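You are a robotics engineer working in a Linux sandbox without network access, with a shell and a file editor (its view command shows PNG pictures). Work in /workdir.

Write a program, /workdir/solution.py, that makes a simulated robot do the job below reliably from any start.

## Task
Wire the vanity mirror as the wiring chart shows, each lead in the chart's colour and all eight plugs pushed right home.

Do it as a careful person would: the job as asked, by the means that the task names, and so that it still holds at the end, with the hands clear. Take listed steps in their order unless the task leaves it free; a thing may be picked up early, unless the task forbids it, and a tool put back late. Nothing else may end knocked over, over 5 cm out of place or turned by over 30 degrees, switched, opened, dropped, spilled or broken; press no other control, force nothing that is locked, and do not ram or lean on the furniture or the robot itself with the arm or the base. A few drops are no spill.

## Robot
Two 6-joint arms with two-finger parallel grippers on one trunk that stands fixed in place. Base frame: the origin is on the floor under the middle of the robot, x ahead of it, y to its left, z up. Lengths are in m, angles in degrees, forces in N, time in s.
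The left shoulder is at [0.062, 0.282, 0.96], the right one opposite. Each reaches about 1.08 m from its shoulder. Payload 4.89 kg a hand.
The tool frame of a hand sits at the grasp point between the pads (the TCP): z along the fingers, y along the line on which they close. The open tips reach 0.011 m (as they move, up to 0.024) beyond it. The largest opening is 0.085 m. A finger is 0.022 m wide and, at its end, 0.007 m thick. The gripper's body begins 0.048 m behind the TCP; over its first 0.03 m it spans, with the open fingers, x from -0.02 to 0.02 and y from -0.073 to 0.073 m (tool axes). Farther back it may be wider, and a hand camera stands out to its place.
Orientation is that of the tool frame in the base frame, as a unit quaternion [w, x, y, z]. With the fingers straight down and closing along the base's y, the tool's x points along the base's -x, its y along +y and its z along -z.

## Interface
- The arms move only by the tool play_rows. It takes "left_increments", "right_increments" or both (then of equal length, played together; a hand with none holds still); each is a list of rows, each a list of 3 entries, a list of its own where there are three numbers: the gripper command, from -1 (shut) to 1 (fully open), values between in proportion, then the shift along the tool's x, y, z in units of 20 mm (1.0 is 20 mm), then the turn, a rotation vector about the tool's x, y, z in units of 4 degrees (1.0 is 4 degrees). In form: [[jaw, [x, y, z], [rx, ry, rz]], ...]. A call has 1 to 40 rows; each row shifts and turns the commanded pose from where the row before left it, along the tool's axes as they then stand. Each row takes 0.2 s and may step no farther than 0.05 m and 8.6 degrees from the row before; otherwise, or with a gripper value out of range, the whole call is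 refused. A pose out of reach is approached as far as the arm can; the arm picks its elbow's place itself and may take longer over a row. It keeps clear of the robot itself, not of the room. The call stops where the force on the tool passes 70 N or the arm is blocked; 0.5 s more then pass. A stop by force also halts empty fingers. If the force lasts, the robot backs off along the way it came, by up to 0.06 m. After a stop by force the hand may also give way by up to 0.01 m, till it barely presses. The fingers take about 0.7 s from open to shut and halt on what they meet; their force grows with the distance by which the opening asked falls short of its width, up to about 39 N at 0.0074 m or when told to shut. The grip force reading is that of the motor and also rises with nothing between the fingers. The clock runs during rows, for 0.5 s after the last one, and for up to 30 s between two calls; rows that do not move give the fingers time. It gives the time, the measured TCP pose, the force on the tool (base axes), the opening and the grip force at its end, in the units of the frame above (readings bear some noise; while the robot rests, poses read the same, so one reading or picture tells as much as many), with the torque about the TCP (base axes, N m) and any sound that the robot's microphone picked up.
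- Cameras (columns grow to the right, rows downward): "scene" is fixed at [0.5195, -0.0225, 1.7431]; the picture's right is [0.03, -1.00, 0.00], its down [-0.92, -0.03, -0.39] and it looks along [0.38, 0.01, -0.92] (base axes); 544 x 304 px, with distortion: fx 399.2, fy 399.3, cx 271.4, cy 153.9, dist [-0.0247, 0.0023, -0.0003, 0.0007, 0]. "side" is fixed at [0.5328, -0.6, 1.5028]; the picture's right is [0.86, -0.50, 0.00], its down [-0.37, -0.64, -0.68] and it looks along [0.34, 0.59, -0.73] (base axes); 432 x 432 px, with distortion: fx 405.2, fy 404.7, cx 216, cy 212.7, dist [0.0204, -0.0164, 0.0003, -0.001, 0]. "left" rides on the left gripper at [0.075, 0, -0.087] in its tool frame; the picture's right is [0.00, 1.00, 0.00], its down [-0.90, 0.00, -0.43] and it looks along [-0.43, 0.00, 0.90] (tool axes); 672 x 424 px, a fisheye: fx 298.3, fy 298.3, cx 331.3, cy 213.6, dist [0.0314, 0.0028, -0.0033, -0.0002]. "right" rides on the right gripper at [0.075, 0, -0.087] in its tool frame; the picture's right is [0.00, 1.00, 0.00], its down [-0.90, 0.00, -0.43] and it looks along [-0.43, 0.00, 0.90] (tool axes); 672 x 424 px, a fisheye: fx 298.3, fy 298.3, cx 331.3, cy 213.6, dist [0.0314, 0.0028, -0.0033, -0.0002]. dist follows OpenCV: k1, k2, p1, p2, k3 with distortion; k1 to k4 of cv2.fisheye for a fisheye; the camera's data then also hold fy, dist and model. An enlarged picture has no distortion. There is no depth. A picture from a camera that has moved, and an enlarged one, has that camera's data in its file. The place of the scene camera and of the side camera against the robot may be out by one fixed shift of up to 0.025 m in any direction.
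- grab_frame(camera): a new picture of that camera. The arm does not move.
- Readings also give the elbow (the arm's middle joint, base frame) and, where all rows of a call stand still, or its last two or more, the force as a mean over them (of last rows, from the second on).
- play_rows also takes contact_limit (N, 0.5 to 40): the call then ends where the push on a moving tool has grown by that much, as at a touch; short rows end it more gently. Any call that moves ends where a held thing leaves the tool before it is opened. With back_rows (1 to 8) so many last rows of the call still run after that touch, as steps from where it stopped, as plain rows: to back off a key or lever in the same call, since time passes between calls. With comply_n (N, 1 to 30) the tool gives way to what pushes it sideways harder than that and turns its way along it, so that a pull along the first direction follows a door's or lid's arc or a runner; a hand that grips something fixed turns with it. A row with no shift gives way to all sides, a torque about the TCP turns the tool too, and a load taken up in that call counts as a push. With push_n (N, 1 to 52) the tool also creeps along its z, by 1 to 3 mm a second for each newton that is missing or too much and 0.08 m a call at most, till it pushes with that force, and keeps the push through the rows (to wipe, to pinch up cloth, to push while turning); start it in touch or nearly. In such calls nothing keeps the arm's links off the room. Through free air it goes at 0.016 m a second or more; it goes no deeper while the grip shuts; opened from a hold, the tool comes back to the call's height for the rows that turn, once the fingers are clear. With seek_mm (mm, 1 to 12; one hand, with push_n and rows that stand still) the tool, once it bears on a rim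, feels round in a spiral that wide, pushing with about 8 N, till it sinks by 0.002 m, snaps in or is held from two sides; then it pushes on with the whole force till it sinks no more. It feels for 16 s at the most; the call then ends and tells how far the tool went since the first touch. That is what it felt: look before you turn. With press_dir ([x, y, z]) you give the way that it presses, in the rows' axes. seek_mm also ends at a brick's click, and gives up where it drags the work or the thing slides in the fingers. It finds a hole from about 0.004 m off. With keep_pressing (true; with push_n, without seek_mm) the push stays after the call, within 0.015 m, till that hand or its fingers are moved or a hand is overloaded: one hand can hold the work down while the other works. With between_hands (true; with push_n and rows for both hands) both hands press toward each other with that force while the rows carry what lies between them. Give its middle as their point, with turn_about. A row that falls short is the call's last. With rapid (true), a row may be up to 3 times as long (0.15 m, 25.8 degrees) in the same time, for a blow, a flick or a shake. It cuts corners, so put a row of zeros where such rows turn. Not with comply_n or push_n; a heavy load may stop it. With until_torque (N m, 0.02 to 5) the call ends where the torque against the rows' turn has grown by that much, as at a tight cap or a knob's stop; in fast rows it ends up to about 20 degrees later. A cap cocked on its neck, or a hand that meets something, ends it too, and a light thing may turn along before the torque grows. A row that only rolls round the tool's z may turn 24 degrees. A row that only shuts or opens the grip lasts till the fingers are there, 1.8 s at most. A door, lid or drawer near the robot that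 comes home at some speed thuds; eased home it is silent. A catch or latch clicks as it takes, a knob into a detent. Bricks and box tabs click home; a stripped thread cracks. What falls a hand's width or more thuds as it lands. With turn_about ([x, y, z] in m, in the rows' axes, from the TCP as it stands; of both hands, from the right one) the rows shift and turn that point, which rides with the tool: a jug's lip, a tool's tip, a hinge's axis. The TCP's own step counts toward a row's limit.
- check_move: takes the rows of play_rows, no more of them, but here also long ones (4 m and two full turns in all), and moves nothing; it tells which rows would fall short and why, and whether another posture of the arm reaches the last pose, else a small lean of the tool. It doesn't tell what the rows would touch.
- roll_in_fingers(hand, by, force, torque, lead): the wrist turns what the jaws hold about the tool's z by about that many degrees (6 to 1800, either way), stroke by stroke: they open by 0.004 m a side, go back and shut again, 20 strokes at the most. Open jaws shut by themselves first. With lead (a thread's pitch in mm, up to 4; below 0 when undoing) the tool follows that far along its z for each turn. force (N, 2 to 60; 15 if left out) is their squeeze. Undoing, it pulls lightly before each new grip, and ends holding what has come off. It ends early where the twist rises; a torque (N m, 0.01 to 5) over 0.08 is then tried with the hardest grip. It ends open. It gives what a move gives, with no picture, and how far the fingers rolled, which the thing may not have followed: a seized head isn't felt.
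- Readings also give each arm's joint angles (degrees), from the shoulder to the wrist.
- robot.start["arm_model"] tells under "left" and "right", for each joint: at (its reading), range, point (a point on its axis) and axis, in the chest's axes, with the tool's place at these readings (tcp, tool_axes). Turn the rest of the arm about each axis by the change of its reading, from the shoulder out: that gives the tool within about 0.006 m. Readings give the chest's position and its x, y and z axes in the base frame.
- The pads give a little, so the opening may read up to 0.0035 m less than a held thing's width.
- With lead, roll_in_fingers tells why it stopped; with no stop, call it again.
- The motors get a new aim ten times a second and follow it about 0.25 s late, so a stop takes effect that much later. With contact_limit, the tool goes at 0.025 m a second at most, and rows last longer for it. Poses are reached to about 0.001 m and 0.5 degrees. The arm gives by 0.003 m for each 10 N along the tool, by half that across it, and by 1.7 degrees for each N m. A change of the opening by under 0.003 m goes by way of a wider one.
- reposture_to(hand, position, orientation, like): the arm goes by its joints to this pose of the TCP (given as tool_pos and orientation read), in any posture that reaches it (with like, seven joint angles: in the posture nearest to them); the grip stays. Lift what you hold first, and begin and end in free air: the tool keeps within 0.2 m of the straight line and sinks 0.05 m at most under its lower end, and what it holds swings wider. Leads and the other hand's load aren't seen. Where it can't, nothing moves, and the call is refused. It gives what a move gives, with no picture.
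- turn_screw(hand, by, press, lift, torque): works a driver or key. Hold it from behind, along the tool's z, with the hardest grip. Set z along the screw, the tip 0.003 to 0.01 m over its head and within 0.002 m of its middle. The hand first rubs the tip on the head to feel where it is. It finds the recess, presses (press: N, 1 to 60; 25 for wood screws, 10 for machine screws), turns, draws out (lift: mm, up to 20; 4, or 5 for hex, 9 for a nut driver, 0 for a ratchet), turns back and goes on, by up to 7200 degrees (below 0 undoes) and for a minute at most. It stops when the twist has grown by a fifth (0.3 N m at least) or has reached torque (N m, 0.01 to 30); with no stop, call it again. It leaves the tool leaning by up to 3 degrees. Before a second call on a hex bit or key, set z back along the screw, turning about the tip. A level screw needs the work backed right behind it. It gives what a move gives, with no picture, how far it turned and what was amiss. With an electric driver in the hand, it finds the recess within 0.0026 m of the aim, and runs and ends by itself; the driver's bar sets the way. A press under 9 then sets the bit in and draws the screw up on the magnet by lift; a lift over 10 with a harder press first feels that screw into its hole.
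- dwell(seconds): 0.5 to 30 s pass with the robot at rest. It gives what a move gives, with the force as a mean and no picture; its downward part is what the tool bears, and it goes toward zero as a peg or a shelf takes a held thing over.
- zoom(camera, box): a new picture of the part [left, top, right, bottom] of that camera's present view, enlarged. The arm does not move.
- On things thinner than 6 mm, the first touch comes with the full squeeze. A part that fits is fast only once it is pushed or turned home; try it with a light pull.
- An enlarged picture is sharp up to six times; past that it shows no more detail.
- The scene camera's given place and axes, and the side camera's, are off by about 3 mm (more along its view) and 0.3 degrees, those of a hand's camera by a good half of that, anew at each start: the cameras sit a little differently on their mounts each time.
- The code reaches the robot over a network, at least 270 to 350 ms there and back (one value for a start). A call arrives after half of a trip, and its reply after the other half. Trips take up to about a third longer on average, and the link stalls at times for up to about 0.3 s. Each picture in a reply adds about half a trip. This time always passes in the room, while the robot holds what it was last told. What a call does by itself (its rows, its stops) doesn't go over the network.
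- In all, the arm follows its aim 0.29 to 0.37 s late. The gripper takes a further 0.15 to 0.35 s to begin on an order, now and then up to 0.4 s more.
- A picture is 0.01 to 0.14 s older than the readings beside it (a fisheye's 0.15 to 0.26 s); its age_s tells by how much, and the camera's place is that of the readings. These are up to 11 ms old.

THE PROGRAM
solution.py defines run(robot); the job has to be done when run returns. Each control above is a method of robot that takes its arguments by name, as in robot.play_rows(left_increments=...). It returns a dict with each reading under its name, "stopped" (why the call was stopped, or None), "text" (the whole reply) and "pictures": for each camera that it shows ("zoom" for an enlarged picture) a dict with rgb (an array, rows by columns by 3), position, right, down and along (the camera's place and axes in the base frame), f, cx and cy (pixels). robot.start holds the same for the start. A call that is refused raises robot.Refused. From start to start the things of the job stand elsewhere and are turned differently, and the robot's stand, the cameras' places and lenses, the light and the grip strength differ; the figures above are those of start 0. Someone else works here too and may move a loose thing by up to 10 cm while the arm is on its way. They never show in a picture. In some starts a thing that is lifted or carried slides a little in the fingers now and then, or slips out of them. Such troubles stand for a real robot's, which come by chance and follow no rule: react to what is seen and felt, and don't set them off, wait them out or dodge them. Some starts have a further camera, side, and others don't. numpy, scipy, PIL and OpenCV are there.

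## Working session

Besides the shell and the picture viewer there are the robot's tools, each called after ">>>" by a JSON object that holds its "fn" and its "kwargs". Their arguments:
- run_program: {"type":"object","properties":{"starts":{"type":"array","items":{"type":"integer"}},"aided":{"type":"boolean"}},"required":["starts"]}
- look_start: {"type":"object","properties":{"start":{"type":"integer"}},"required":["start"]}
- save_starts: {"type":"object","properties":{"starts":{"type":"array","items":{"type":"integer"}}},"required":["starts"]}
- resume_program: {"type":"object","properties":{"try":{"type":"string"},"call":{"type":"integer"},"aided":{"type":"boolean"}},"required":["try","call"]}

Start 0 reads:
time_s: 0.0
left_tool_pos: [0.6253, 0.2945, 1.0598]
left_orientation: [0.0, 0.0, 1.0, 0.0]
left_force: [0.6, -0.8, -1.0]
left_ft_torque: [-0.01, 0.0, -0.01]
left_opening: 0.0852
left_grasp_force: 0.0
left_joint angles: [-0.9, 10.6, 0.0, 90.5, 101.2, 90.0, -0.9]
left_elbow: [0.1405, 0.4153, 1.3792]
right_tool_pos: [0.5228, -0.2021, 1.0954]
right_orientation: [0.0, 0.001, 1.0, 0.0]
right_force: [0.6, 0.7, 0.9]
right_ft_torque: [-0.01, -0.01, 0.05]
right_opening: 0.0852
right_grasp_force: 0.0
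right_joint angles: [10.0, 0.6, 0.0, 96.4, 97.0, 90.0, 10.1]
right_elbow: [0.0618, -0.413, 1.3847]
chest position: [-0.0002, -0.0002, 0.9601]
chest axes: [[1.0, -0.0004, 0.0], [0.0004, 1.0, 0.0], [0.0, 0.0, 1.0]]
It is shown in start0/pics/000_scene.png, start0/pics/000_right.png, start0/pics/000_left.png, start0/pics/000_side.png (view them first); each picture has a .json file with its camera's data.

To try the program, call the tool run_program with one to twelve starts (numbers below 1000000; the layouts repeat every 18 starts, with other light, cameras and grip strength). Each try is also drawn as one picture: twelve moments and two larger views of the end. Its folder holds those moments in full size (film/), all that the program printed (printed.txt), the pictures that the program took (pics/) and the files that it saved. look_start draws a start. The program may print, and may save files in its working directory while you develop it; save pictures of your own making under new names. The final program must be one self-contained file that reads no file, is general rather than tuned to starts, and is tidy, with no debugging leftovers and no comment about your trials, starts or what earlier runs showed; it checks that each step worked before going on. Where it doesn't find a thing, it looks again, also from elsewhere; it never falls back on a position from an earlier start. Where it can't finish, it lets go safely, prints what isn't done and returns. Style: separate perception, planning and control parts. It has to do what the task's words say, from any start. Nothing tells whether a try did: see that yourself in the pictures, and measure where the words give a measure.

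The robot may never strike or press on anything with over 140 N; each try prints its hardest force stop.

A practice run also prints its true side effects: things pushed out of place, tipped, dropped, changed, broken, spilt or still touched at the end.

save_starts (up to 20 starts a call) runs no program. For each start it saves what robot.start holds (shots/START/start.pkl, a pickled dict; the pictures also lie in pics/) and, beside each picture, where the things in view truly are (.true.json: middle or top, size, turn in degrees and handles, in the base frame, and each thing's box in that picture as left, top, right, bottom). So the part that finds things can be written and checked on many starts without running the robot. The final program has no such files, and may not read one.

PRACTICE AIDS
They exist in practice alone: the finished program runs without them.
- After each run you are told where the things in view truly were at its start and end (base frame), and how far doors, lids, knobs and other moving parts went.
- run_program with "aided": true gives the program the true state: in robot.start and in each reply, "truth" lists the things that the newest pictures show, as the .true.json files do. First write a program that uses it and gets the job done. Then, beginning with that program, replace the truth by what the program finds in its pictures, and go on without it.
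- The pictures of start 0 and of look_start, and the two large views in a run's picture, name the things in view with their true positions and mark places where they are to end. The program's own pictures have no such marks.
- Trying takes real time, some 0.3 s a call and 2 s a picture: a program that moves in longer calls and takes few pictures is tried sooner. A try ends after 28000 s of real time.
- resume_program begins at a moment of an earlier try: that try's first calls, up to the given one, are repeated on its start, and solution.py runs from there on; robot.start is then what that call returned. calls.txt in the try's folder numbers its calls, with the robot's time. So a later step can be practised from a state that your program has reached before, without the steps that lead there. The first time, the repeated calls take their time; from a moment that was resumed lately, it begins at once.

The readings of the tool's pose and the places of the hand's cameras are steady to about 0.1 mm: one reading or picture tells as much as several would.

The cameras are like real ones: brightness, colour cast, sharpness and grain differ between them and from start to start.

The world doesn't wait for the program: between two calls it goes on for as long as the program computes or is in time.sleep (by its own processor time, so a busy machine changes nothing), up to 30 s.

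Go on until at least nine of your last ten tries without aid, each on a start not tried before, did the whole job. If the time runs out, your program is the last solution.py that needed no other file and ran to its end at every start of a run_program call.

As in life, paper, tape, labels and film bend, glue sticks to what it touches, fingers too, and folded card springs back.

```bash
cd /workdir; ls -laR . | head -50; cat start0/pics/*.json | head -150; nproc; free -g; python3 -c "import cv2, scipy, numpy, PIL, sys; print(cv2.__version__, scipy.__version__, numpy.__version__, PIL.__version__, sys.version)"
```

```text
.:
total 16
drwxr-xr-x  4 agent agent 4096 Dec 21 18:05 .
drwxr-xr-x 22 root  root  4096 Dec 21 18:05 ..
drwxr-xr-x  2 agent agent 4096 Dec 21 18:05 pics
drwxr-xr-x  3 agent agent 4096 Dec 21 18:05 start0

./pics:
total 8
drwxr-xr-x 2 agent agent 4096 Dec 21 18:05 .
drwxr-xr-x 4 agent agent 4096 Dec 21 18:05 ..

./start0:
total 12
drwxr-xr-x 3 agent agent 4096 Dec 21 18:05 .
drwxr-xr-x 4 agent agent 4096 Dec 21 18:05 ..
drwxr-xr-x 2 agent agent 4096 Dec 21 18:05 pics

./start0/pics:
total 1292
drwxr-xr-x 2 agent agent   4096 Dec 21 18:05 .
drwxr-xr-x 3 agent agent   4096 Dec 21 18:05 ..
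-rw-r--r-- 1 agent agent    271 Jan  1  1970 000_left.json
-rw-r--r-- 1 agent agent 385806 Jan  1  1970 000_left.png
-rw-r--r-- 1 agent agent    275 Jan  1  1970 000_right.json
-rw-r--r-- 1 agent agent 376071 Jan  1  1970 000_right.png
-rw-r--r-- 1 agent agent    277 Jan  1  1970 000_scene.json
-rw-r--r-- 1 agent agent 229992 Jan  1  1970 000_scene.png
-rw-r--r-- 1 agent agent    272 Jan  1  1970 000_side.json
-rw-r--r-- 1 agent agent 295095 Jan  1  1970 000_side.png
{"position": [0.5504, 0.2949, 1.1479], "right": [-0.0, 1.0, -0.0014], "down": [0.9025, 0.0006, 0.4307], "along": [0.4307, -0.0013, -0.9025], "f": 298.3, "cx": 331.3, "cy": 213.6, "fy": 298.3, "dist": [0.0314, 0.0028, -0.0033, -0.0002], "model": "fisheye", "age_s": 0.227}{"position": [0.4487, -0.2027, 1.1826], "right": [0.0003, 1.0, -0.0005], "down": [0.9025, -0.0002, 0.4307], "along": [0.4307, -0.0006, -0.9025], "f": 298.3, "cx": 331.3, "cy": 213.6, "fy": 298.3, "dist": [0.0314, 0.0028, -0.0033, -0.0002], "model": "fisheye", "age_s": 0.175}{"position": [0.5195, -0.0225, 1.7431], "right": [0.0274, -0.9996, 0.0], "down": [-0.9226, -0.0253, -0.385], "along": [0.3849, 0.0106, -0.9229], "f": 399.2, "cx": 271.4, "cy": 153.9, "fy": 399.3, "dist": [-0.0247, 0.0023, -0.0003, 0.0007, 0], "model": "radial", "age_s": 0.114}{"position": [0.5328, -0.6, 1.5028], "right": [0.8647, -0.5023, 0.0], "down": [-0.3688, -0.635, -0.6788], "along": [0.3409, 0.587, -0.7343], "f": 405.2, "cx": 216.0, "cy": 212.7, "fy": 404.7, "dist": [0.0204, -0.0164, 0.0003, -0.001, 0], "model": "radial", "age_s": 0.108}2
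               total        used        free      shared  buff/cache   available
Mem:               3           0           3           0           0           3
Swap:              0           0           0
4.12.0 1.16.1 2.3.5 12.3.0 3.13.15 (main, Aug  5 2026, 12:25:43) [GCC 15.3.0]
```

View /workdir/start0/pics/000_scene.png

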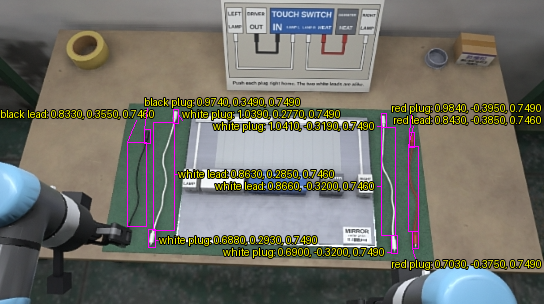

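View /workdir/start0/pics/000_right.png

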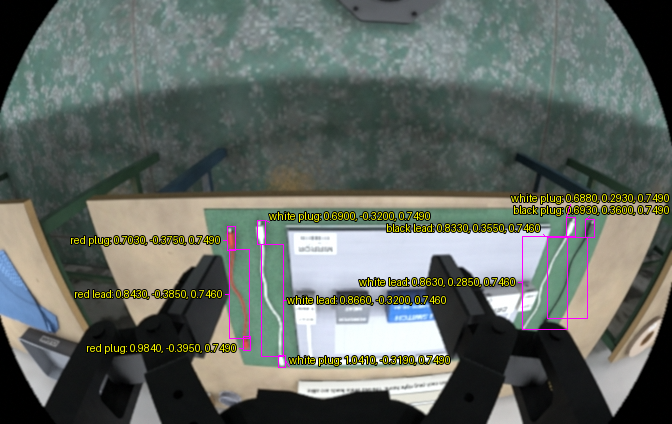

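View /workdir/start0/pics/000_left.png

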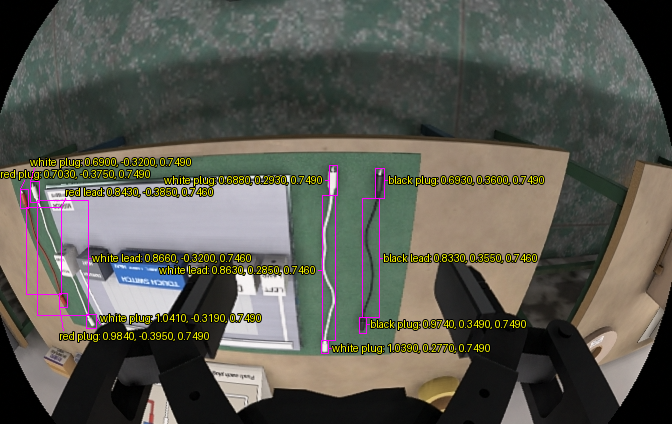

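View /workdir/start0/pics/000_side.png

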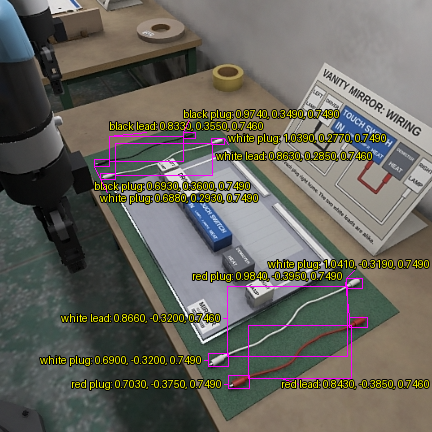

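>>> {"fn": "save_starts", "kwargs": {"starts": [0,1,2,3,4,5,6,7,8,9,10,11,12,13,14,15,16,17]}}

```text
shots/0: start.pkl, pics/000_scene.true.json, pics/000_right.true.json, pics/000_left.true.json, pics/000_side.true.json
shots/1: start.pkl, pics/000_scene.true.json, pics/000_right.true.json, pics/000_left.true.json, pics/000_side.true.json
shots/2: start.pkl, pics/000_scene.true.json, pics/000_right.true.json, pics/000_left.true.json, pics/000_side.true.json
shots/3: start.pkl, pics/000_scene.true.json, pics/000_right.true.json, pics/000_left.true.json, pics/000_side.true.json
shots/4: start.pkl, pics/000_scene.true.json, pics/000_right.true.json, pics/000_left.true.json, pics/000_side.true.json
shots/5: start.pkl, pics/000_scene.true.json, pics/000_right.true.json, pics/000_left.true.json, pics/000_side.true.json
shots/6: start.pkl, pics/000_scene.true.json, pics/000_right.true.json, pics/000_left.true.json, pics/000_side.true.json
shots/7: start.pkl, pics/000_scene.true.json, pics/000_right.true.json, pics/000_left.true.json, pics/000_side.true.json
shots/8: start.pkl, pics/000_scene.true.json, pics/000_right.true.json, pics/000_left.true.json, pics/000_side.true.json
shots/9: start.pkl, pics/000_scene.true.json, pics/000_right.true.json, pics/000_left.true.json, pics/000_side.true.json
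shots/10: start.pkl, pics/000_scene.true.json, pics/000_right.true.json, pics/000_left.true.json, pics/000_side.true.json
shots/11: start.pkl, pics/000_scene.true.json, pics/000_right.true.json, pics/000_left.true.json, pics/000_side.true.json
shots/12: start.pkl, pics/000_scene.true.json, pics/000_right.true.json, pics/000_left.true.json, pics/000_side.true.json
shots/13: start.pkl, pics/000_scene.true.json, pics/000_right.true.json, pics/000_left.true.json, pics/000_side.true.json
shots/14: start.pkl, pics/000_scene.true.json, pics/000_right.true.json, pics/000_left.true.json, pics/000_side.true.json
shots/15: start.pkl, pics/000_scene.true.json, pics/000_right.true.json, pics/000_left.true.json, pics/000_side.true.json
shots/16: start.pkl, pics/000_scene.true.json, pics/000_right.true.json, pics/000_left.true.json, pics/000_side.true.json
shots/17: start.pkl, pics/000_scene.true.json, pics/000_right.true.json, pics/000_left.true.json, pics/000_side.true.json
```

```bash
cd /workdir; ls -R shots/0; cat shots/0/pics/000_scene.true.json; echo; python3 -c "
import pickle
d=pickle.load(open('shots/0/start.pkl','rb'))
for k,v in d.items():
    if k=='pictures':
        for c,p in v.items(): print(c,{a:(b if a!='rgb' else b.shape) for a,b in p.items()})
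    else: print(k,':',v)
"
```

```text
shots/0:
pics
start.pkl

shots/0/pics:
000_left.json
000_left.png
000_left.true.json
000_right.json
000_right.png
000_right.true.json
000_scene.json
000_scene.png
000_scene.true.json
000_side.json
000_side.png
000_side.true.json
{"time_s": 0.0, "things": [{"name": "black lead", "centre": [0.833, 0.355, 0.746], "corners": [[0.712, 0.359, 0.749], [0.954, 0.35, 0.749], [0.954, 0.35, 0.749], [0.712, 0.359, 0.749]], "top_z": 0.749, "box": [127, 142, 146, 226]}, {"name": "black plug", "centre": [0.693, 0.36, 0.749], "size": [0.012, 0.012, 0.044], "yaw": -92.0, "tilt": 90, "foot_top_z": [0.743, 0.755]}, {"name": "black plug", "centre": [0.974, 0.349, 0.749], "size": [0.012, 0.012, 0.044], "yaw": -92.0, "tilt": 90, "foot_top_z": [0.743, 0.755], "box": [144, 129, 150, 143]}, {"name": "white lead", "centre": [0.863, 0.285, 0.746], "corners": [[0.708, 0.292, 0.749], [1.019, 0.278, 0.749], [1.019, 0.278, 0.749], [0.708, 0.292, 0.749]], "top_z": 0.749, "box": [153, 122, 174, 230]}, {"name": "white plug", "centre": [0.688, 0.293, 0.749], "size": [0.012, 0.012, 0.044], "yaw": -93.0, "tilt": 90, "foot_top_z": [0.743, 0.755], "box": [148, 229, 155, 247]}, {"name": "white plug", "centre": [1.039, 0.277, 0.749], "size": [0.012, 0.012, 0.044], "yaw": -93.0, "tilt": 90, "foot_top_z": [0.743, 0.755], "box": [173, 109, 178, 123]}, {"name": "red lead", "centre": [0.843, -0.385, 0.746], "corners": [[0.723, -0.376, 0.749], [0.964, -0.394, 0.749], [0.964, -0.394, 0.749], [0.723, -0.376, 0.749]], "top_z": 0.749, "box": [408, 146, 418, 231]}, {"name": "red plug", "centre": [0.703, -0.375, 0.749], "size": [0.012, 0.012, 0.044], "yaw": -94.0, "tilt": 90, "foot_top_z": [0.743, 0.755], "box": [412, 231, 418, 248]}, {"name": "red plug", "centre": [0.984, -0.395, 0.749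], "size": [0.012, 0.012, 0.044], "yaw": -94.0, "tilt": 90, "foot_top_z": [0.743, 0.755], "box": [409, 132, 414, 147]}, {"name": "white lead", "centre": [0.866, -0.32, 0.746], "corners": [[0.71, -0.32, 0.749], [1.021, -0.319, 0.749], [1.021, -0.319, 0.749], [0.71, -0.32, 0.749]], "top_z": 0.749, "box": [381, 127, 395, 235]}, {"name": "white plug", "centre": [0.69, -0.32, 0.749], "size": [0.012, 0.012, 0.044], "yaw": -90.0, "tilt": 90, "foot_top_z": [0.743, 0.755], "box": [391, 235, 397, 253]}, {"name": "white plug", "centre": [1.041, -0.319, 0.749], "size": [0.012, 0.012, 0.044], "yaw": -90.0, "tilt": 90, "foot_top_z": [0.743, 0.755], "box": [381, 113, 386, 127]}]}
stopped : None
text : time_s: 0.0
left_tool_pos: [0.6253, 0.2945, 1.0598]
left_orientation: [0.0, 0.0, 1.0, 0.0]
left_force: [0.6, -0.8, -1.0]
left_ft_torque: [-0.01, 0.0, -0.01]
left_opening: 0.0852
left_grasp_force: 0.0
left_joint angles: [-0.9, 10.6, 0.0, 90.5, 101.2, 90.0, -0.9]
left_elbow: [0.1405, 0.4153, 1.3792]
right_tool_pos: [0.5228, -0.2021, 1.0954]
right_orientation: [0.0, 0.001, 1.0, 0.0]
right_force: [0.6, 0.7, 0.9]
right_ft_torque: [-0.01, -0.01, 0.05]
right_opening: 0.0852
right_grasp_force: 0.0
right_joint angles: [10.0, 0.6, 0.0, 96.4, 97.0, 90.0, 10.1]
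right_elbow: [0.0618, -0.413, 1.3847]
chest position: [-0.0002, -0.0002, 0.9601]
chest axes: [[1.0, -0.0004, 0.0], [0.0004, 1.0, 0.0], [0.0, 0.0, 1.0]]
time_s : 0.0
left_tool_pos : [0.6253, 0.2945, 1.0598]
left_orientation : [0.0, 0.0, 1.0, 0.0]
left_force : [0.6, -0.8, -1.0]
left_ft_torque : [-0.01, 0.0, -0.01]
left_opening : 0.0852
left_grasp_force : 0.0
left_joint angles : [-0.9, 10.6, 0.0, 90.5, 101.2, 90.0, -0.9]
left_elbow : [0.1405, 0.4153, 1.3792]
right_tool_pos : [0.5228, -0.2021, 1.0954]
right_orientation : [0.0, 0.001, 1.0, 0.0]
right_force : [0.6, 0.7, 0.9]
right_ft_torque : [-0.01, -0.01, 0.05]
right_opening : 0.0852
right_grasp_force : 0.0
right_joint angles : [10.0, 0.6, 0.0, 96.4, 97.0, 90.0, 10.1]
right_elbow : [0.0618, -0.413, 1.3847]
chest position : [-0.0002, -0.0002, 0.9601]
chest axes : [[1.0, -0.0004, 0.0], [0.0004, 1.0, 0.0], [0.0, 0.0, 1.0]]
scene {'position': array([ 0.5195, -0.0225,  1.7431]), 'right': array([ 0.0274, -0.9996,  0.    ]), 'down': array([-0.9226, -0.0253, -0.385 ]), 'along': array([ 0.3849,  0.0106, -0.9229]), 'f': 399.2, 'cx': 271.4, 'cy': 153.9, 'fy': 399.3, 'dist': array([-0.0247,  0.0023, -0.0003,  0.0007,  0.    ]), 'model': 'radial', 'age_s': 0.114, 'rgb': (304, 544, 3)}
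right {'position': array([ 0.4487, -0.2027,  1.1826]), 'right': array([ 3.e-04,  1.e+00, -5.e-04]), 'down': array([ 9.025e-01, -2.000e-04,  4.307e-01]), 'along': array([ 4.307e-01, -6.000e-04, -9.025e-01]), 'f': 298.3, 'cx': 331.3, 'cy': 213.6, 'fy': 298.3, 'dist': array([ 0.0314,  0.0028, -0.0033, -0.0002]), 'model': 'fisheye', 'age_s': 0.175, 'rgb': (424, 672, 3)}
left {'position': array([0.5504, 0.2949, 1.1479]), 'right': array([-0.    ,  1.    , -0.0014]), 'down': array([9.025e-01, 6.000e-04, 4.307e-01]), 'along': array([ 0.4307, -0.0013, -0.9025]), 'f': 298.3, 'cx': 331.3, 'cy': 213.6, 'fy': 298.3, 'dist': array([ 0.0314,  0.0028, -0.0033, -0.0002]), 'model': 'fisheye', 'age_s': 0.227, 'rgb': (424, 672, 3)}
side {'position': array([ 0.5328, -0.6   ,  1.5028]), 'right': array([ 0.8647, -0.5023,  0.    ]), 'down': array([-0.3688, -0.635 , -0.6788]), 'along': array([ 0.3409,  0.587 , -0.7343]), 'f': 405.2, 'cx': 216.0, 'cy': 212.7, 'fy': 404.7, 'dist': array([ 0.0204, -0.0164,  0.0003, -0.001 ,  0.    ]), 'model': 'radial', 'age_s': 0.108, 'rgb': (432, 432, 3)}
arm_model : {'left': {'at': [-0.91, 10.64, 0.0, 90.52, 101.16, 89.98, -0.92], 'range': [[-170.0, 170.0], [-95.0, 112.0], [0.0, 0.0], [2.0, 164.0], [-66.0, 273.0], [-170.0, 170.0], [-175.0, 175.0]], 'point': [[0.06, 0.42, 0.0], [0.0622, 0.282, 0.0], [0.0622, 0.282, 0.0], [0.1385, 0.4142, 0.4177], [0.5231, 0.4203, 0.3419], [0.5251, 0.2934, 0.3419], [0.6251, 0.2949, 0.2419]], 'axis': [[0.0, 0.0, -1.0], [-0.0158, 0.9999, 0.0], [0.0, 0.0, 0.0], [-0.0158, 0.9999, 0.0], [0.0158, -0.9999, 0.0], [0.9999, 0.0158, 0.0002], [-0.0002, 0.0003, 1.0]], 'slides': [False, False, False, False, False, False, False], 'tcp': [0.6251, 0.2949, 0.0999], 'tool_axes': [[-1.0, 0.0002, -0.0002], [0.0002, 1.0, -0.0003], [0.0002, -0.0003, -1.0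]]}, 'right': {'at': [10.04, 0.62, 0.0, 96.37, 97.02, 89.96, 10.08], 'range': [[-170.0, 170.0], [-95.0, 112.0], [0.0, 0.0], [2.0, 164.0], [-66.0, 273.0], [-170.0, 170.0], [-175.0, 175.0]], 'point': [[0.06, -0.42, 0.0], [0.0359, -0.2841, 0.0], [0.0359, -0.2841, 0.0], [0.0633, -0.4123, 0.425], [0.4464, -0.3445, 0.3773], [0.4243, -0.2194, 0.3773], [0.5228, -0.2019, 0.2774]], 'axis': [[0.0, 0.0, 1.0], [-0.1744, 0.9847, 0.0], [0.0, 0.0, 0.0], [-0.1744, 0.9847, 0.0], [0.1744, -0.9847, 0.0], [-0.9847, -0.1744, -0.0006], [0.0005, 0.0007, -1.0]], 'slides': [False, False, False, False, False, False, False], 'tcp': [0.5229, -0.2018, 0.1353], 'tool_axes': [[-1.0, 0.0006, -0.0005], [0.0006, 1.0, 0.0007], [0.0005, 0.0007, -1.0]]}}
```

```bash
cd /workdir; mkdir -p dev; cat > dev/mont.py <<'E'
import pickle, numpy as np, cv2
ims=[]
for s in range(18):
    d=pickle.load(open(f'shots/{s}/start.pkl','rb'))
    im=d['pictures']['scene']['rgb'].copy()
    cv2.putText(im,str(s),(5,20),0,0.7,(255,255,0),2)
    ims.append(im)
    print(s,im.shape,list(d['pictures']),d['pictures']['scene']['position'],d['pictures']['scene']['f'],d['left_tool_pos'],d['right_tool_pos'],d['chest position'])
for k in range(2):
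    rows=[np.hstack(ims[k*9+r*3:k*9+r*3+3]) for r in range(3)]
    cv2.imwrite(f'dev/m{k}.png',np.vstack(rows)[...,::-1])
E
python3 dev/mont.py
```

```text
0 (304, 544, 3) ['scene', 'right', 'left', 'side'] [ 0.5195 -0.0225  1.7431] 399.2 [0.6253, 0.2945, 1.0598] [0.5228, -0.2021, 1.0954] [-0.0002, -0.0002, 0.9601]
1 (304, 544, 3) ['scene', 'right', 'left', 'side'] [0.5459 0.0183 1.7476] 354.2 [0.6311, 0.2384, 1.0082] [0.5547, -0.3028, 1.0102] [0.0001, -0.0, 0.96]
2 (304, 544, 3) ['scene', 'right', 'left', 'side'] [ 0.3007 -0.87    1.5568] 399.2 [0.59, 0.2549, 1.0842] [0.5412, -0.1457, 1.0661] [-0.0001, 0.0, 0.9599]
3 (304, 544, 3) ['scene', 'right', 'left', 'side'] [ 0.5202 -0.6814  1.4994] 297.3 [0.5791, 0.1768, 1.0957] [0.5198, -0.2092, 1.0365] [0.0, -0.0001, 0.9601]
4 (304, 544, 3) ['scene', 'right', 'left', 'side'] [ 0.5885 -0.6713  1.4413] 281.5 [0.666, 0.2607, 1.0849] [0.6371, -0.2985, 1.0065] [0.0, 0.0, 0.96]
5 (304, 544, 3) ['scene', 'right', 'left', 'side'] [ 0.5816 -0.2866  1.7586] 294.7 [0.5691, 0.1723, 1.0413] [0.5737, -0.3939, 1.079] [0.0001, -0.0, 0.9602]
6 (304, 544, 3) ['scene', 'right', 'left', 'side'] [0.5851 0.0252 1.7616] 316.7 [0.5379, 0.1583, 0.992] [0.5529, -0.2603, 0.9883] [-0.0001, -0.0001, 0.9599]
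7 (304, 544, 3) ['scene', 'right', 'left', 'side'] [0.2375 0.6018 1.0813] 397.4 [0.5666, 0.1934, 1.0625] [0.5725, -0.2515, 1.0521] [0.0001, -0.0003, 0.9601]
8 (304, 544, 3) ['scene', 'right', 'left', 'side'] [-0.2765 -1.2187  1.2721] 399.2 [0.6363, 0.1766, 1.0213] [0.6068, -0.2272, 1.0258] [-0.0, 0.0001, 0.9599]
9 (304, 544, 3) ['scene', 'right', 'left', 'side'] [0.0606 1.1618 1.7112] 399.2 [0.5794, 0.1651, 1.0342] [0.6656, -0.3913, 0.9865] [0.0, 0.0, 0.96]
10 (304, 544, 3) ['scene', 'right', 'left', 'side'] [0.4371 0.4887 1.8912] 386.5 [0.5507, 0.104, 0.9909] [0.5501, -0.3959, 1.0914] [0.0001, 0.0, 0.9601]
11 (304, 544, 3) ['scene', 'right', 'left', 'side'] [0.2044 0.6278 1.0667] 383.2 [0.574, 0.2652, 1.0734] [0.5934, -0.2756, 1.0837] [0.0001, 0.0, 0.96]
12 (304, 544, 3) ['scene', 'right', 'left', 'side'] [0.4124 0.4583 1.9205] 389.9 [0.5555, 0.0742, 1.0804] [0.5876, -0.4258, 1.0765] [-0.0001, -0.0001, 0.96]
13 (304, 544, 3) ['scene', 'right', 'left', 'side'] [ 0.4657 -0.1124  1.7743] 399.2 [0.6483, 0.1968, 1.0005] [0.4917, -0.2684, 1.073] [0.0, 0.0003, 0.9601]
14 (304, 544, 3) ['scene', 'right', 'left', 'side'] [ 0.5455 -0.0157  1.7587] 346.5 [0.5466, 0.1232, 1.014] [0.6048, -0.3447, 1.0817] [-0.0001, 0.0001, 0.96]
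15 (304, 544, 3) ['scene', 'right', 'left', 'side'] [ 0.4635 -0.0339  1.9398] 399.2 [0.3963, 0.5981, 0.9893] [0.602, -0.3544, 1.0363] [-0.0002, -0.0, 0.9599]
16 (304, 544, 3) ['scene', 'right', 'left', 'side'] [0.5381 0.1246 1.7538] 352.4 [0.6954, 0.3541, 1.0374] [0.628, -0.2475, 1.0325] [0.0, -0.0, 0.9599]
17 (304, 544, 3) ['scene', 'right', 'left', 'side'] [0.0758 0.8253 1.3144] 399.2 [0.6564, 0.1637, 0.9954] [0.561, -0.317, 1.0422] [-0.0001, -0.0002, 0.9601]
```

View /workdir/dev/m0.png

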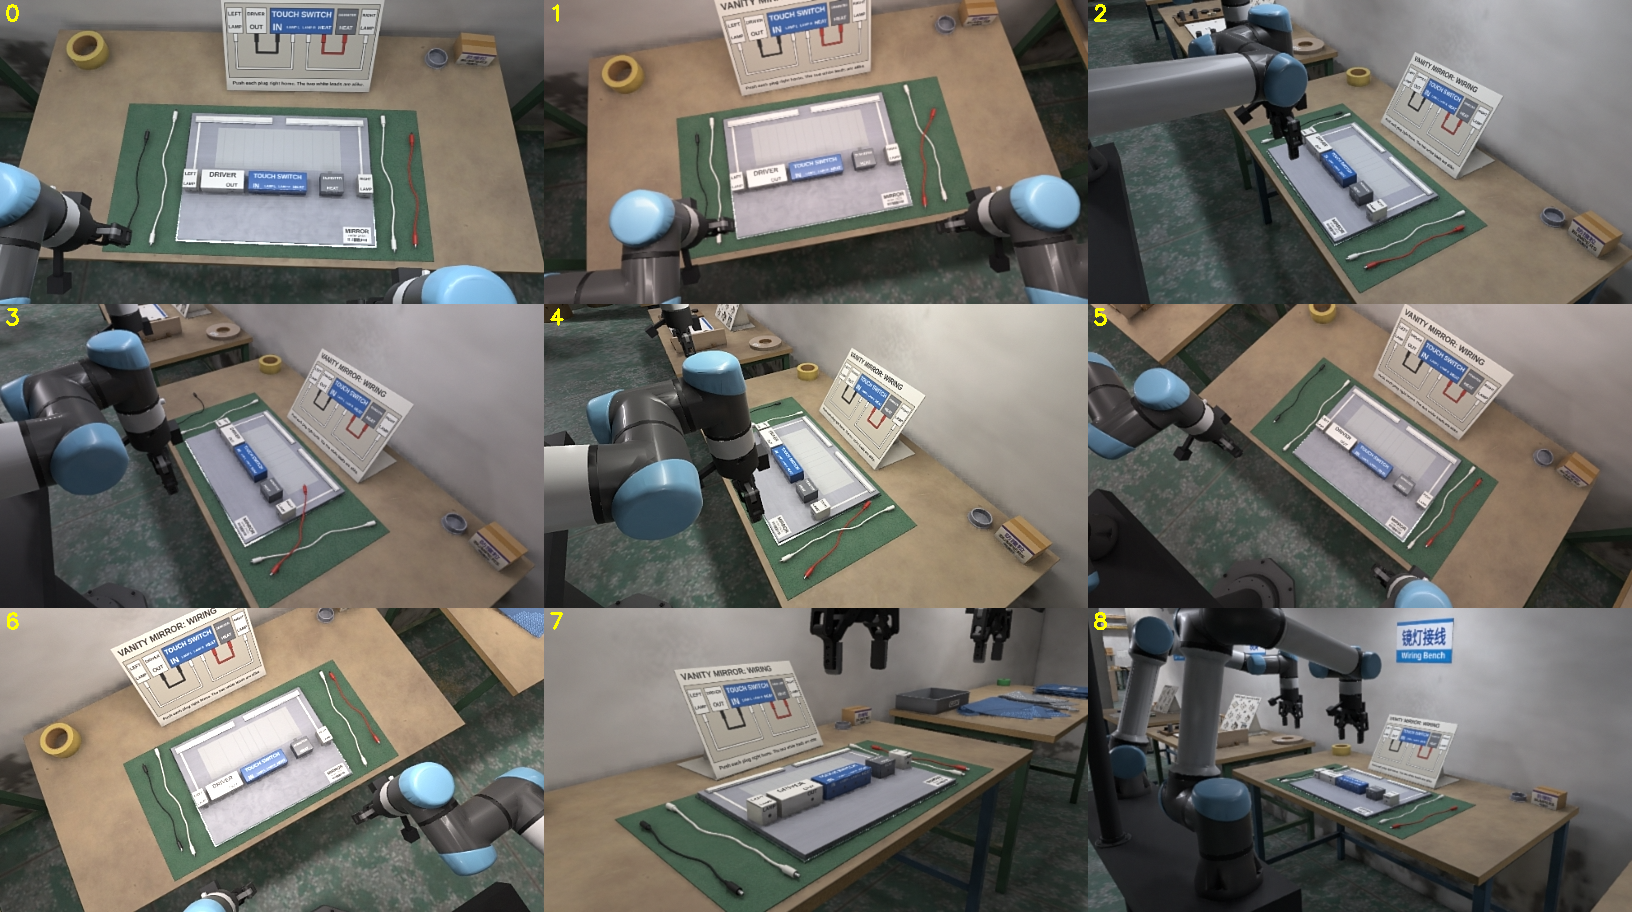

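View /workdir/dev/m1.png

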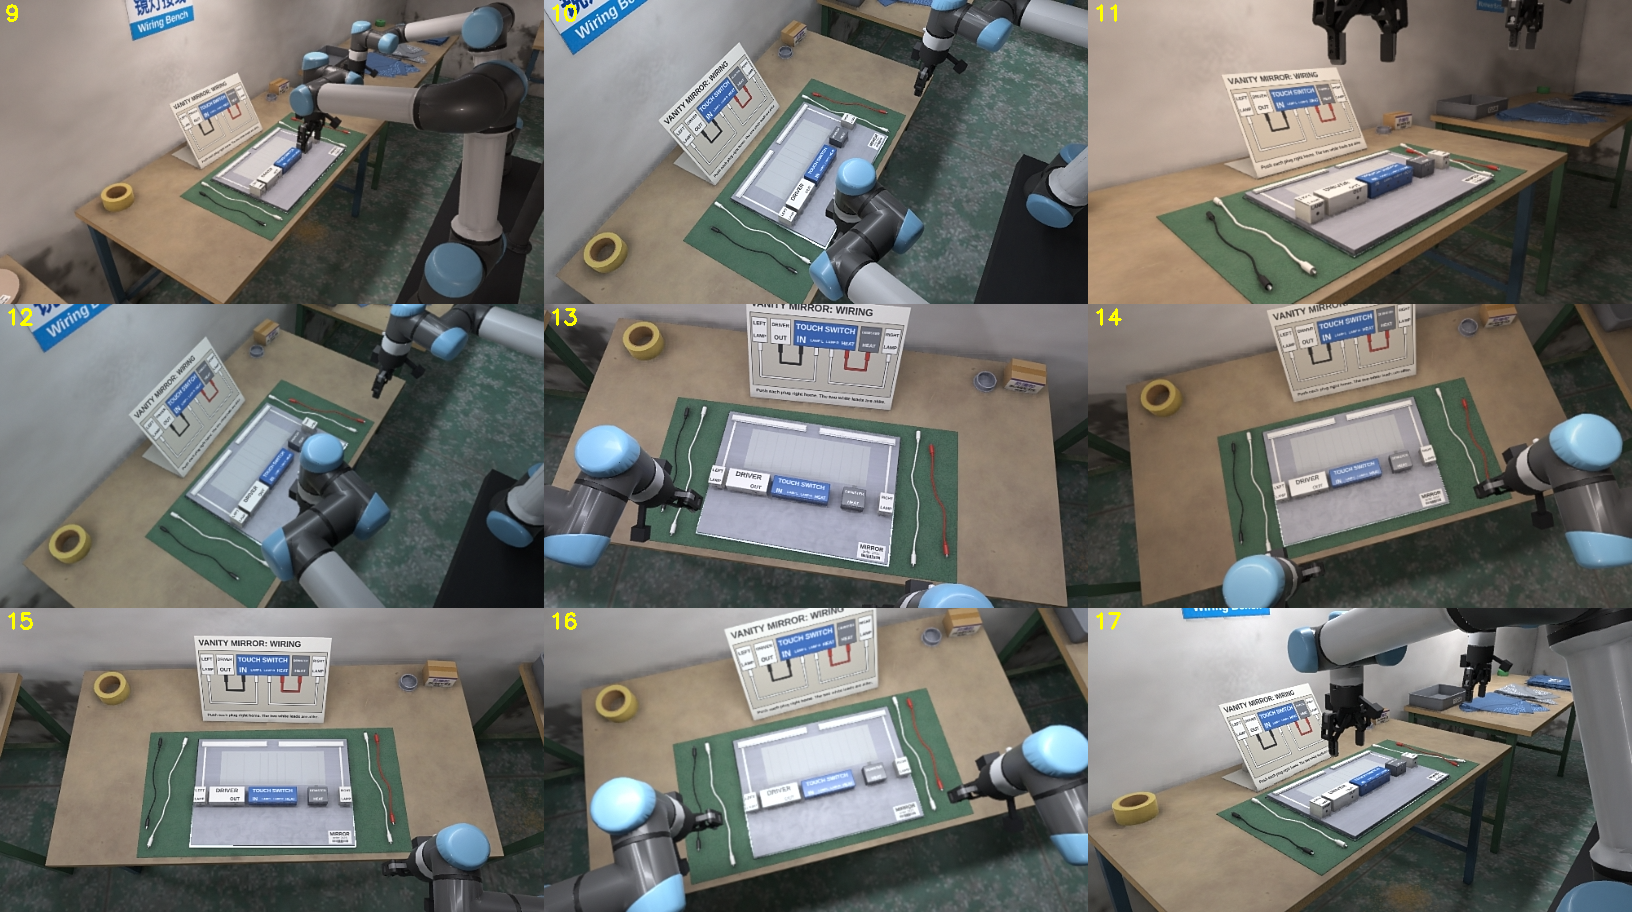

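```bash
cd /workdir; python3 - <<'E'
import json,glob
for s in range(18):
    seen={}
    for f in glob.glob(f'shots/{s}/pics/*.true.json'):
        for t in json.load(open(f))['things']:
            seen[(t['name'],tuple(t['centre']))]=t
    print(s)
    for k,t in sorted(seen.items()):
        if 'plug' in k[0]: print('   ',k[0],t['centre'],t.get('yaw'),t.get('tilt'),t.get('size'))
        elif 'lead' not in k[0]: print('   ',t)
E
```

```text
0
    black plug [0.693, 0.36, 0.749] -92.0 90 [0.012, 0.012, 0.044]
    black plug [0.974, 0.349, 0.749] -92.0 90 [0.012, 0.012, 0.044]
    red plug [0.703, -0.375, 0.749] -94.0 90 [0.012, 0.012, 0.044]
    red plug [0.984, -0.395, 0.749] -94.0 90 [0.012, 0.012, 0.044]
    white plug [0.688, 0.293, 0.749] -93.0 90 [0.012, 0.012, 0.044]
    white plug [0.69, -0.32, 0.749] -90.0 90 [0.012, 0.012, 0.044]
    white plug [1.039, 0.277, 0.749] -93.0 90 [0.012, 0.012, 0.044]
    white plug [1.041, -0.319, 0.749] -90.0 90 [0.012, 0.012, 0.044]
1
    black plug [0.666, 0.309, 0.749] -90.0 90 [0.012, 0.012, 0.044]
    black plug [0.948, 0.309, 0.749] -90.0 90 [0.012, 0.012, 0.044]
    red plug [0.643, -0.321, 0.749] -99.0 90 [0.012, 0.012, 0.044]
    red plug [0.904, -0.419, 0.749] -120.0 90 [0.012, 0.012, 0.044]
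    {'name': 'vanity mirror back', 'centre': [0.817, -0.029, 0.77], 'size': [0.51, 0.37, 0.054], 'yaw': -89.0, 'tilt': 0, 'foot_top_z': [0.743, 0.797], 'box': [31, 142, 326, 354]}
    white plug [0.643, 0.273, 0.749] -92.0 90 [0.012, 0.012, 0.044]
    white plug [0.649, -0.381, 0.749] -91.0 90 [0.012, 0.012, 0.044]
    white plug [0.994, 0.26, 0.749] -92.0 90 [0.012, 0.012, 0.044]
    white plug [0.999, -0.358, 0.749] -85.0 90 [0.012, 0.012, 0.044]
2
    black plug [0.688, 0.398, 0.749] -91.0 90 [0.012, 0.012, 0.044]
    black plug [0.969, 0.394, 0.749] -91.0 90 [0.012, 0.012, 0.044]
    red plug [0.666, -0.319, 0.749] -95.0 90 [0.012, 0.012, 0.044]
    red plug [0.946, -0.341, 0.749] -95.0 90 [0.012, 0.012, 0.044]
    {'name': 'vanity mirror back', 'centre': [0.803, 0.041, 0.77], 'size': [0.51, 0.37, 0.054], 'yaw': -90.0, 'tilt': 0, 'foot_top_z': [0.743, 0.797], 'box': [80, 149, 360, 334]}
    white plug [0.639, 0.355, 0.749] -89.0 90 [0.012, 0.012, 0.044]
    white plug [0.64, -0.271, 0.749] -94.0 90 [0.012, 0.012, 0.044]
    white plug [0.99, -0.298, 0.749] -94.0 90 [0.012, 0.012, 0.044]
    white plug [0.991, 0.362, 0.749] -89.0 90 [0.012, 0.012, 0.044]
3
    black plug [0.63, 0.32, 0.749] 90.0 90 [0.012, 0.012, 0.044]
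    black plug [0.783, 0.485, 0.746] 180.0 90 [0.012, 0.012, 0.044]
    red plug [0.68, -0.399, 0.749] -68.0 87 [0.012, 0.012, 0.044]
    red plug [0.894, -0.227, 0.763] -28.0 90 [0.012, 0.012, 0.044]
    {'name': 'vanity mirror back', 'centre': [0.824, -0.045, 0.77], 'size': [0.51, 0.37, 0.054], 'yaw': -90.0, 'tilt': 0, 'foot_top_z': [0.743, 0.797], 'box': [84, 170, 354, 339]}
    white plug [0.644, 0.256, 0.749] -84.0 90 [0.012, 0.012, 0.044]
    white plug [0.651, -0.351, 0.749] -102.0 90 [0.012, 0.012, 0.044]
    white plug [0.994, 0.295, 0.749] -84.0 90 [0.012, 0.012, 0.044]
    white plug [0.995, -0.424, 0.749] -104.0 90 [0.012, 0.012, 0.044]
4
    black plug [0.71, 0.38, 0.749] -89.0 90 [0.012, 0.012, 0.044]
    black plug [0.991, 0.386, 0.749] -89.0 90 [0.012, 0.012, 0.044]
    red plug [0.727, -0.387, 0.749] -67.0 90 [0.012, 0.012, 0.044]
    red plug [0.992, -0.288, 0.749] -70.0 90 [0.012, 0.012, 0.044]
    {'name': 'vanity mirror back', 'centre': [0.875, -0.023, 0.77], 'size': [0.51, 0.37, 0.054], 'yaw': -90.0, 'tilt': 0, 'foot_top_z': [0.743, 0.797], 'box': [57, 149, 317, 333]}
    white plug [0.693, 0.295, 0.749] -95.0 90 [0.012, 0.012, 0.044]
    white plug [0.695, -0.322, 0.749] 91.0 90 [0.012, 0.012, 0.044]
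    white plug [1.043, 0.266, 0.749] -95.0 90 [0.012, 0.012, 0.044]
    white plug [1.047, -0.334, 0.749] 83.0 90 [0.012, 0.012, 0.044]
5
    black plug [0.755, 0.272, 0.749] -87.0 90 [0.012, 0.012, 0.044]
    black plug [1.037, 0.287, 0.749] -87.0 90 [0.012, 0.012, 0.044]
    red plug [0.747, -0.445, 0.749] -93.0 90 [0.012, 0.012, 0.044]
    red plug [1.028, -0.462, 0.749] -93.0 90 [0.012, 0.012, 0.044]
    white plug [0.692, 0.163, 0.749] -90.0 90 [0.012, 0.012, 0.044]
    white plug [0.702, -0.401, 0.749] -93.0 90 [0.012, 0.012, 0.044]
    white plug [1.044, 0.162, 0.749] -90.0 90 [0.012, 0.012, 0.044]
    white plug [1.053, -0.42, 0.749] -93.0 90 [0.012, 0.012, 0.044]
6
    black plug [0.741, 0.259, 0.749] -90.0 90 [0.012, 0.012, 0.044]
    black plug [1.023, 0.258, 0.749] -90.0 90 [0.012, 0.012, 0.044]
    red plug [0.736, -0.482, 0.749] -89.0 90 [0.012, 0.012, 0.044]
    red plug [1.017, -0.479, 0.749] -89.0 90 [0.012, 0.012, 0.044]
    {'name': 'vanity mirror back', 'centre': [0.86, -0.094, 0.77], 'size': [0.51, 0.37, 0.054], 'yaw': -91.0, 'tilt': 0, 'foot_top_z': [0.743, 0.797], 'box': [52, 239, 337, 402]}
    white plug [0.69, -0.401, 0.749] -98.0 90 [0.012, 0.012, 0.044]
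    white plug [0.708, 0.229, 0.749] -95.0 90 [0.012, 0.012, 0.044]
    white plug [1.039, -0.448, 0.749] -98.0 90 [0.012, 0.012, 0.044]
    white plug [1.058, 0.198, 0.749] -95.0 90 [0.012, 0.012, 0.044]
7
    black plug [0.665, 0.337, 0.749] -89.0 90 [0.012, 0.012, 0.044]
    black plug [0.946, 0.343, 0.749] -89.0 90 [0.012, 0.012, 0.044]
    red plug [0.659, -0.397, 0.749] -89.0 90 [0.012, 0.012, 0.044]
    red plug [0.94, -0.393, 0.749] -89.0 90 [0.012, 0.012, 0.044]
    {'name': 'vanity mirror back', 'centre': [0.815, -0.046, 0.77], 'size': [0.51, 0.37, 0.054], 'yaw': -92.0, 'tilt': 0, 'foot_top_z': [0.743, 0.797], 'box': [69, 173, 346, 355]}
    white plug [0.638, 0.252, 0.749] -87.0 90 [0.012, 0.012, 0.044]
    white plug [0.651, -0.351, 0.749] -91.0 90 [0.012, 0.012, 0.044]
    white plug [0.989, 0.268, 0.749] -87.0 90 [0.012, 0.012, 0.044]
    white plug [1.002, -0.358, 0.749] -91.0 90 [0.012, 0.012, 0.044]
8
    black plug [0.661, 0.313, 0.749] -95.0 90 [0.012, 0.012, 0.044]
    black plug [0.941, 0.291, 0.749] -95.0 90 [0.012, 0.012, 0.044]
    red plug [0.644, -0.401, 0.749] -98.0 90 [0.012, 0.012, 0.044]
    red plug [0.922, -0.441, 0.749] -98.0 90 [0.012, 0.012, 0.044]
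    {'name': 'vanity mirror back', 'centre': [0.811, -0.04, 0.77], 'size': [0.51, 0.37, 0.054], 'yaw': -92.0, 'tilt': 0, 'foot_top_z': [0.743, 0.797], 'box': [50, 127, 366, 348]}
    white plug [0.64, -0.344, 0.749] -88.0 90 [0.012, 0.012, 0.044]
    white plug [0.654, 0.275, 0.749] -92.0 90 [0.012, 0.012, 0.044]
    white plug [0.992, -0.334, 0.749] -88.0 90 [0.012, 0.012, 0.044]
    white plug [1.005, 0.263, 0.749] -92.0 90 [0.012, 0.012, 0.044]
9
    black plug [0.675, 0.324, 0.749] -92.0 90 [0.012, 0.012, 0.044]
    black plug [0.956, 0.315, 0.749] -92.0 90 [0.012, 0.012, 0.044]
    red plug [0.692, -0.425, 0.749] -85.0 90 [0.012, 0.012, 0.044]
    red plug [0.973, -0.4, 0.749] -85.0 90 [0.012, 0.012, 0.044]
    {'name': 'vanity mirror back', 'centre': [0.81, -0.026, 0.77], 'size': [0.51, 0.37, 0.054], 'yaw': -90.0, 'tilt': 0, 'foot_top_z': [0.743, 0.797], 'box': [71, 172, 379, 357]}
    white plug [0.641, 0.268, 0.749] -90.0 90 [0.012, 0.012, 0.044]
    white plug [0.654, -0.305, 0.749] -94.0 90 [0.012, 0.012, 0.044]
    white plug [0.992, 0.264, 0.749] -91.0 90 [0.012, 0.012, 0.044]
    white plug [1.004, -0.328, 0.749] -94.0 90 [0.012, 0.012, 0.044]
10
    black plug [0.677, 0.183, 0.749] -89.0 90 [0.012, 0.012, 0.044]
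    black plug [0.958, 0.19, 0.749] -89.0 90 [0.012, 0.012, 0.044]
    red plug [0.687, -0.536, 0.749] -80.0 90 [0.012, 0.012, 0.044]
    red plug [0.965, -0.489, 0.749] -80.0 90 [0.012, 0.012, 0.044]
    {'name': 'vanity mirror back', 'centre': [0.803, -0.176, 0.77], 'size': [0.51, 0.37, 0.054], 'yaw': -90.0, 'tilt': 0, 'foot_top_z': [0.743, 0.797], 'box': [31, 202, 319, 384]}
    white plug [0.644, -0.455, 0.749] -90.0 90 [0.012, 0.012, 0.044]
    white plug [0.654, 0.136, 0.749] -94.0 90 [0.012, 0.012, 0.044]
    white plug [0.996, -0.455, 0.749] -90.0 90 [0.012, 0.012, 0.044]
    white plug [1.005, 0.113, 0.749] -94.0 90 [0.012, 0.012, 0.044]
11
    black plug [0.66, 0.386, 0.749] -99.0 90 [0.012, 0.012, 0.044]
    black plug [0.938, 0.342, 0.749] -99.0 90 [0.012, 0.012, 0.044]
    red plug [0.671, -0.356, 0.749] -94.0 90 [0.012, 0.012, 0.044]
    red plug [0.944, -0.33, 0.749] -91.0 90 [0.012, 0.012, 0.044]
    white plug [0.646, 0.317, 0.749] -93.0 90 [0.012, 0.012, 0.044]
    white plug [0.659, -0.294, 0.749] -90.0 90 [0.012, 0.012, 0.044]
    white plug [0.997, 0.298, 0.749] -93.0 90 [0.012, 0.012, 0.044]
    white plug [1.003, -0.368, 0.749] -107.0 90 [0.012, 0.012, 0.044]
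12
    black plug [0.71, 0.217, 0.749] -90.0 90 [0.012, 0.012, 0.044]
    black plug [0.992, 0.217, 0.749] -90.0 90 [0.012, 0.012, 0.044]
    red plug [0.647, -0.54, 0.749] -79.0 90 [0.012, 0.012, 0.044]
    red plug [0.924, -0.486, 0.749] -79.0 90 [0.012, 0.012, 0.044]
    white plug [0.644, 0.132, 0.749] -85.0 90 [0.012, 0.012, 0.044]
    white plug [0.654, -0.483, 0.749] -86.0 90 [0.012, 0.012, 0.044]
    white plug [0.994, 0.159, 0.749] -86.0 90 [0.012, 0.012, 0.044]
    white plug [1.005, -0.457, 0.749] -86.0 90 [0.012, 0.012, 0.044]
13
    black plug [0.698, 0.317, 0.749] -88.0 90 [0.012, 0.012, 0.044]
    black plug [0.979, 0.327, 0.749] -88.0 90 [0.012, 0.012, 0.044]
    red plug [0.682, -0.438, 0.749] -81.0 90 [0.012, 0.012, 0.044]
    red plug [0.959, -0.393, 0.749] -81.0 90 [0.012, 0.012, 0.044]
    {'name': 'vanity mirror back', 'centre': [0.81, -0.045, 0.77], 'size': [0.51, 0.37, 0.054], 'yaw': -92.0, 'tilt': 0, 'foot_top_z': [0.743, 0.797], 'box': [30, 117, 347, 352]}
    white plug [0.639, 0.275, 0.749] -90.0 90 [0.012, 0.012, 0.044]
    white plug [0.646, -0.356, 0.749] -89.0 90 [0.012, 0.012, 0.044]
    white plug [0.99, 0.277, 0.749] -90.0 90 [0.012, 0.012, 0.044]
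    white plug [0.998, -0.353, 0.749] -90.0 90 [0.012, 0.012, 0.044]
14
    black plug [0.697, 0.294, 0.749] -94.0 90 [0.012, 0.012, 0.044]
    black plug [0.977, 0.272, 0.749] -95.0 90 [0.012, 0.012, 0.044]
    red plug [0.654, -0.467, 0.749] -94.0 90 [0.012, 0.012, 0.044]
    red plug [0.934, -0.485, 0.749] -94.0 90 [0.012, 0.012, 0.044]
    {'name': 'vanity mirror back', 'centre': [0.82, -0.077, 0.77], 'size': [0.51, 0.37, 0.054], 'yaw': -90.0, 'tilt': 0, 'foot_top_z': [0.743, 0.797], 'box': [69, 208, 375, 378]}
    white plug [0.645, -0.436, 0.749] -87.0 90 [0.012, 0.012, 0.044]
    white plug [0.65, 0.221, 0.749] -90.0 90 [0.012, 0.012, 0.044]
    white plug [0.995, -0.416, 0.749] -87.0 90 [0.012, 0.012, 0.044]
    white plug [1.001, 0.218, 0.749] -90.0 90 [0.012, 0.012, 0.044]
15
    black plug [0.807, 0.345, 0.749] -93.0 90 [0.012, 0.012, 0.044]
    black plug [1.088, 0.331, 0.749] -93.0 90 [0.012, 0.012, 0.044]
    red plug [0.804, -0.421, 0.749] -87.0 90 [0.012, 0.012, 0.044]
    red plug [1.085, -0.407, 0.749] -87.0 90 [0.012, 0.012, 0.044]
    white plug [0.743, -0.404, 0.749] -85.0 90 [0.012, 0.012, 0.044]
    white plug [0.746, 0.331, 0.749] -104.0 90 [0.012, 0.012, 0.044]
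    white plug [1.087, 0.245, 0.749] -104.0 90 [0.012, 0.012, 0.044]
    white plug [1.093, -0.371, 0.749] -85.0 90 [0.012, 0.012, 0.044]
16
    black plug [0.705, 0.432, 0.749] -96.0 90 [0.012, 0.012, 0.044]
    black plug [0.985, 0.404, 0.749] -96.0 90 [0.012, 0.012, 0.044]
    red plug [0.706, -0.298, 0.749] -89.0 90 [0.012, 0.012, 0.044]
    red plug [0.987, -0.295, 0.749] -89.0 90 [0.012, 0.012, 0.044]
    {'name': 'vanity mirror back', 'centre': [0.81, 0.031, 0.77], 'size': [0.51, 0.37, 0.054], 'yaw': -90.0, 'tilt': 0, 'foot_top_z': [0.743, 0.797], 'box': [17, 83, 295, 314]}
    white plug [0.64, 0.345, 0.749] -87.0 90 [0.012, 0.012, 0.044]
    white plug [0.654, -0.257, 0.749] -89.0 90 [0.012, 0.012, 0.044]
    white plug [0.991, 0.362, 0.749] -87.0 90 [0.012, 0.012, 0.044]
    white plug [1.005, -0.252, 0.749] -89.0 90 [0.012, 0.012, 0.044]
17
    black plug [0.686, 0.281, 0.749] -87.0 90 [0.012, 0.012, 0.044]
    black plug [0.967, 0.294, 0.749] -87.0 90 [0.012, 0.012, 0.044]
    red plug [0.665, -0.443, 0.749] -108.0 90 [0.012, 0.012, 0.044]
    red plug [0.941, -0.485, 0.749] -87.0 90 [0.012, 0.012, 0.044]
    {'name': 'vanity mirror back', 'centre': [0.81, -0.084, 0.77], 'size': [0.51, 0.37, 0.054], 'yaw': -90.0, 'tilt': 0, 'foot_top_z': [0.743, 0.797], 'box': [26, 117, 342, 351]}
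    white plug [0.644, 0.205, 0.749] -90.0 90 [0.012, 0.012, 0.044]
    white plug [0.663, -0.484, 0.749] -78.0 90 [0.012, 0.012, 0.044]
    white plug [0.996, 0.205, 0.749] -90.0 90 [0.012, 0.012, 0.044]
    white plug [1.006, -0.407, 0.749] -78.0 90 [0.012, 0.012, 0.044]
```

>>> {"fn": "look_start", "kwargs": {"start": 3}}

```text
time_s: 0.0
left_tool_pos: [0.5791, 0.1768, 1.0957]
left_orientation: [0.0, 0.0, 1.0, 0.0]
left_force: [-0.1, 0.6, -0.3]
left_ft_torque: [0.03, 0.01, -0.01]
left_opening: 0.0853
left_grasp_force: 0.0
left_joint angles: [11.6, 9.1, 0.0, 87.1, 96.2, 90.0, 11.6]
left_elbow: [0.126, 0.3998, 1.3815]
right_tool_pos: [0.5198, -0.2092, 1.0365]
right_orientation: [0.0, 0.001, 1.0, 0.0]
right_force: [-0.2, -0.4, -0.1]
right_ft_torque: [-0.01, -0.01, 0.02]
right_opening: 0.0853
right_grasp_force: 0.0
right_joint angles: [9.3, 1.4, 0.0, 104.3, 105.7, 90.0, 9.3]
right_elbow: [0.0716, -0.414, 1.3857]
chest position: [0.0, -0.0001, 0.9601]
chest axes: [[1.0, -0.0004, 0.0], [0.0004, 1.0, 0.0], [0.0, 0.0, 1.0]]
pictures: runs/002_start3/pics/000_scene.png, runs/002_start3/pics/000_right.png, runs/002_start3/pics/000_left.png, runs/002_start3/pics/000_side.png
```

View /workdir/runs/002_start3/pics/000_side.png

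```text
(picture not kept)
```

```bash
cd /workdir; cat > dev/mont2.py <<'E'
import pickle, numpy as np, cv2
ims=[]
for s in [1,3,4,11,15,17]:
    d=pickle.load(open(f'shots/{s}/start.pkl','rb'))
    im=np.hstack([d['pictures'][c]['rgb'] for c in ('left','right')]).copy()
    cv2.putText(im,str(s),(5,20),0,0.7,(255,255,0),2)
    ims.append(im[100:])
cv2.imwrite(f'dev/m0.png',np.vstack(ims[:3])[...,::-1])
cv2.imwrite(f'dev/m1.png',np.vstack(ims[3:])[...,::-1])
E
python3 dev/mont2.py
```

```text
(no output)
```

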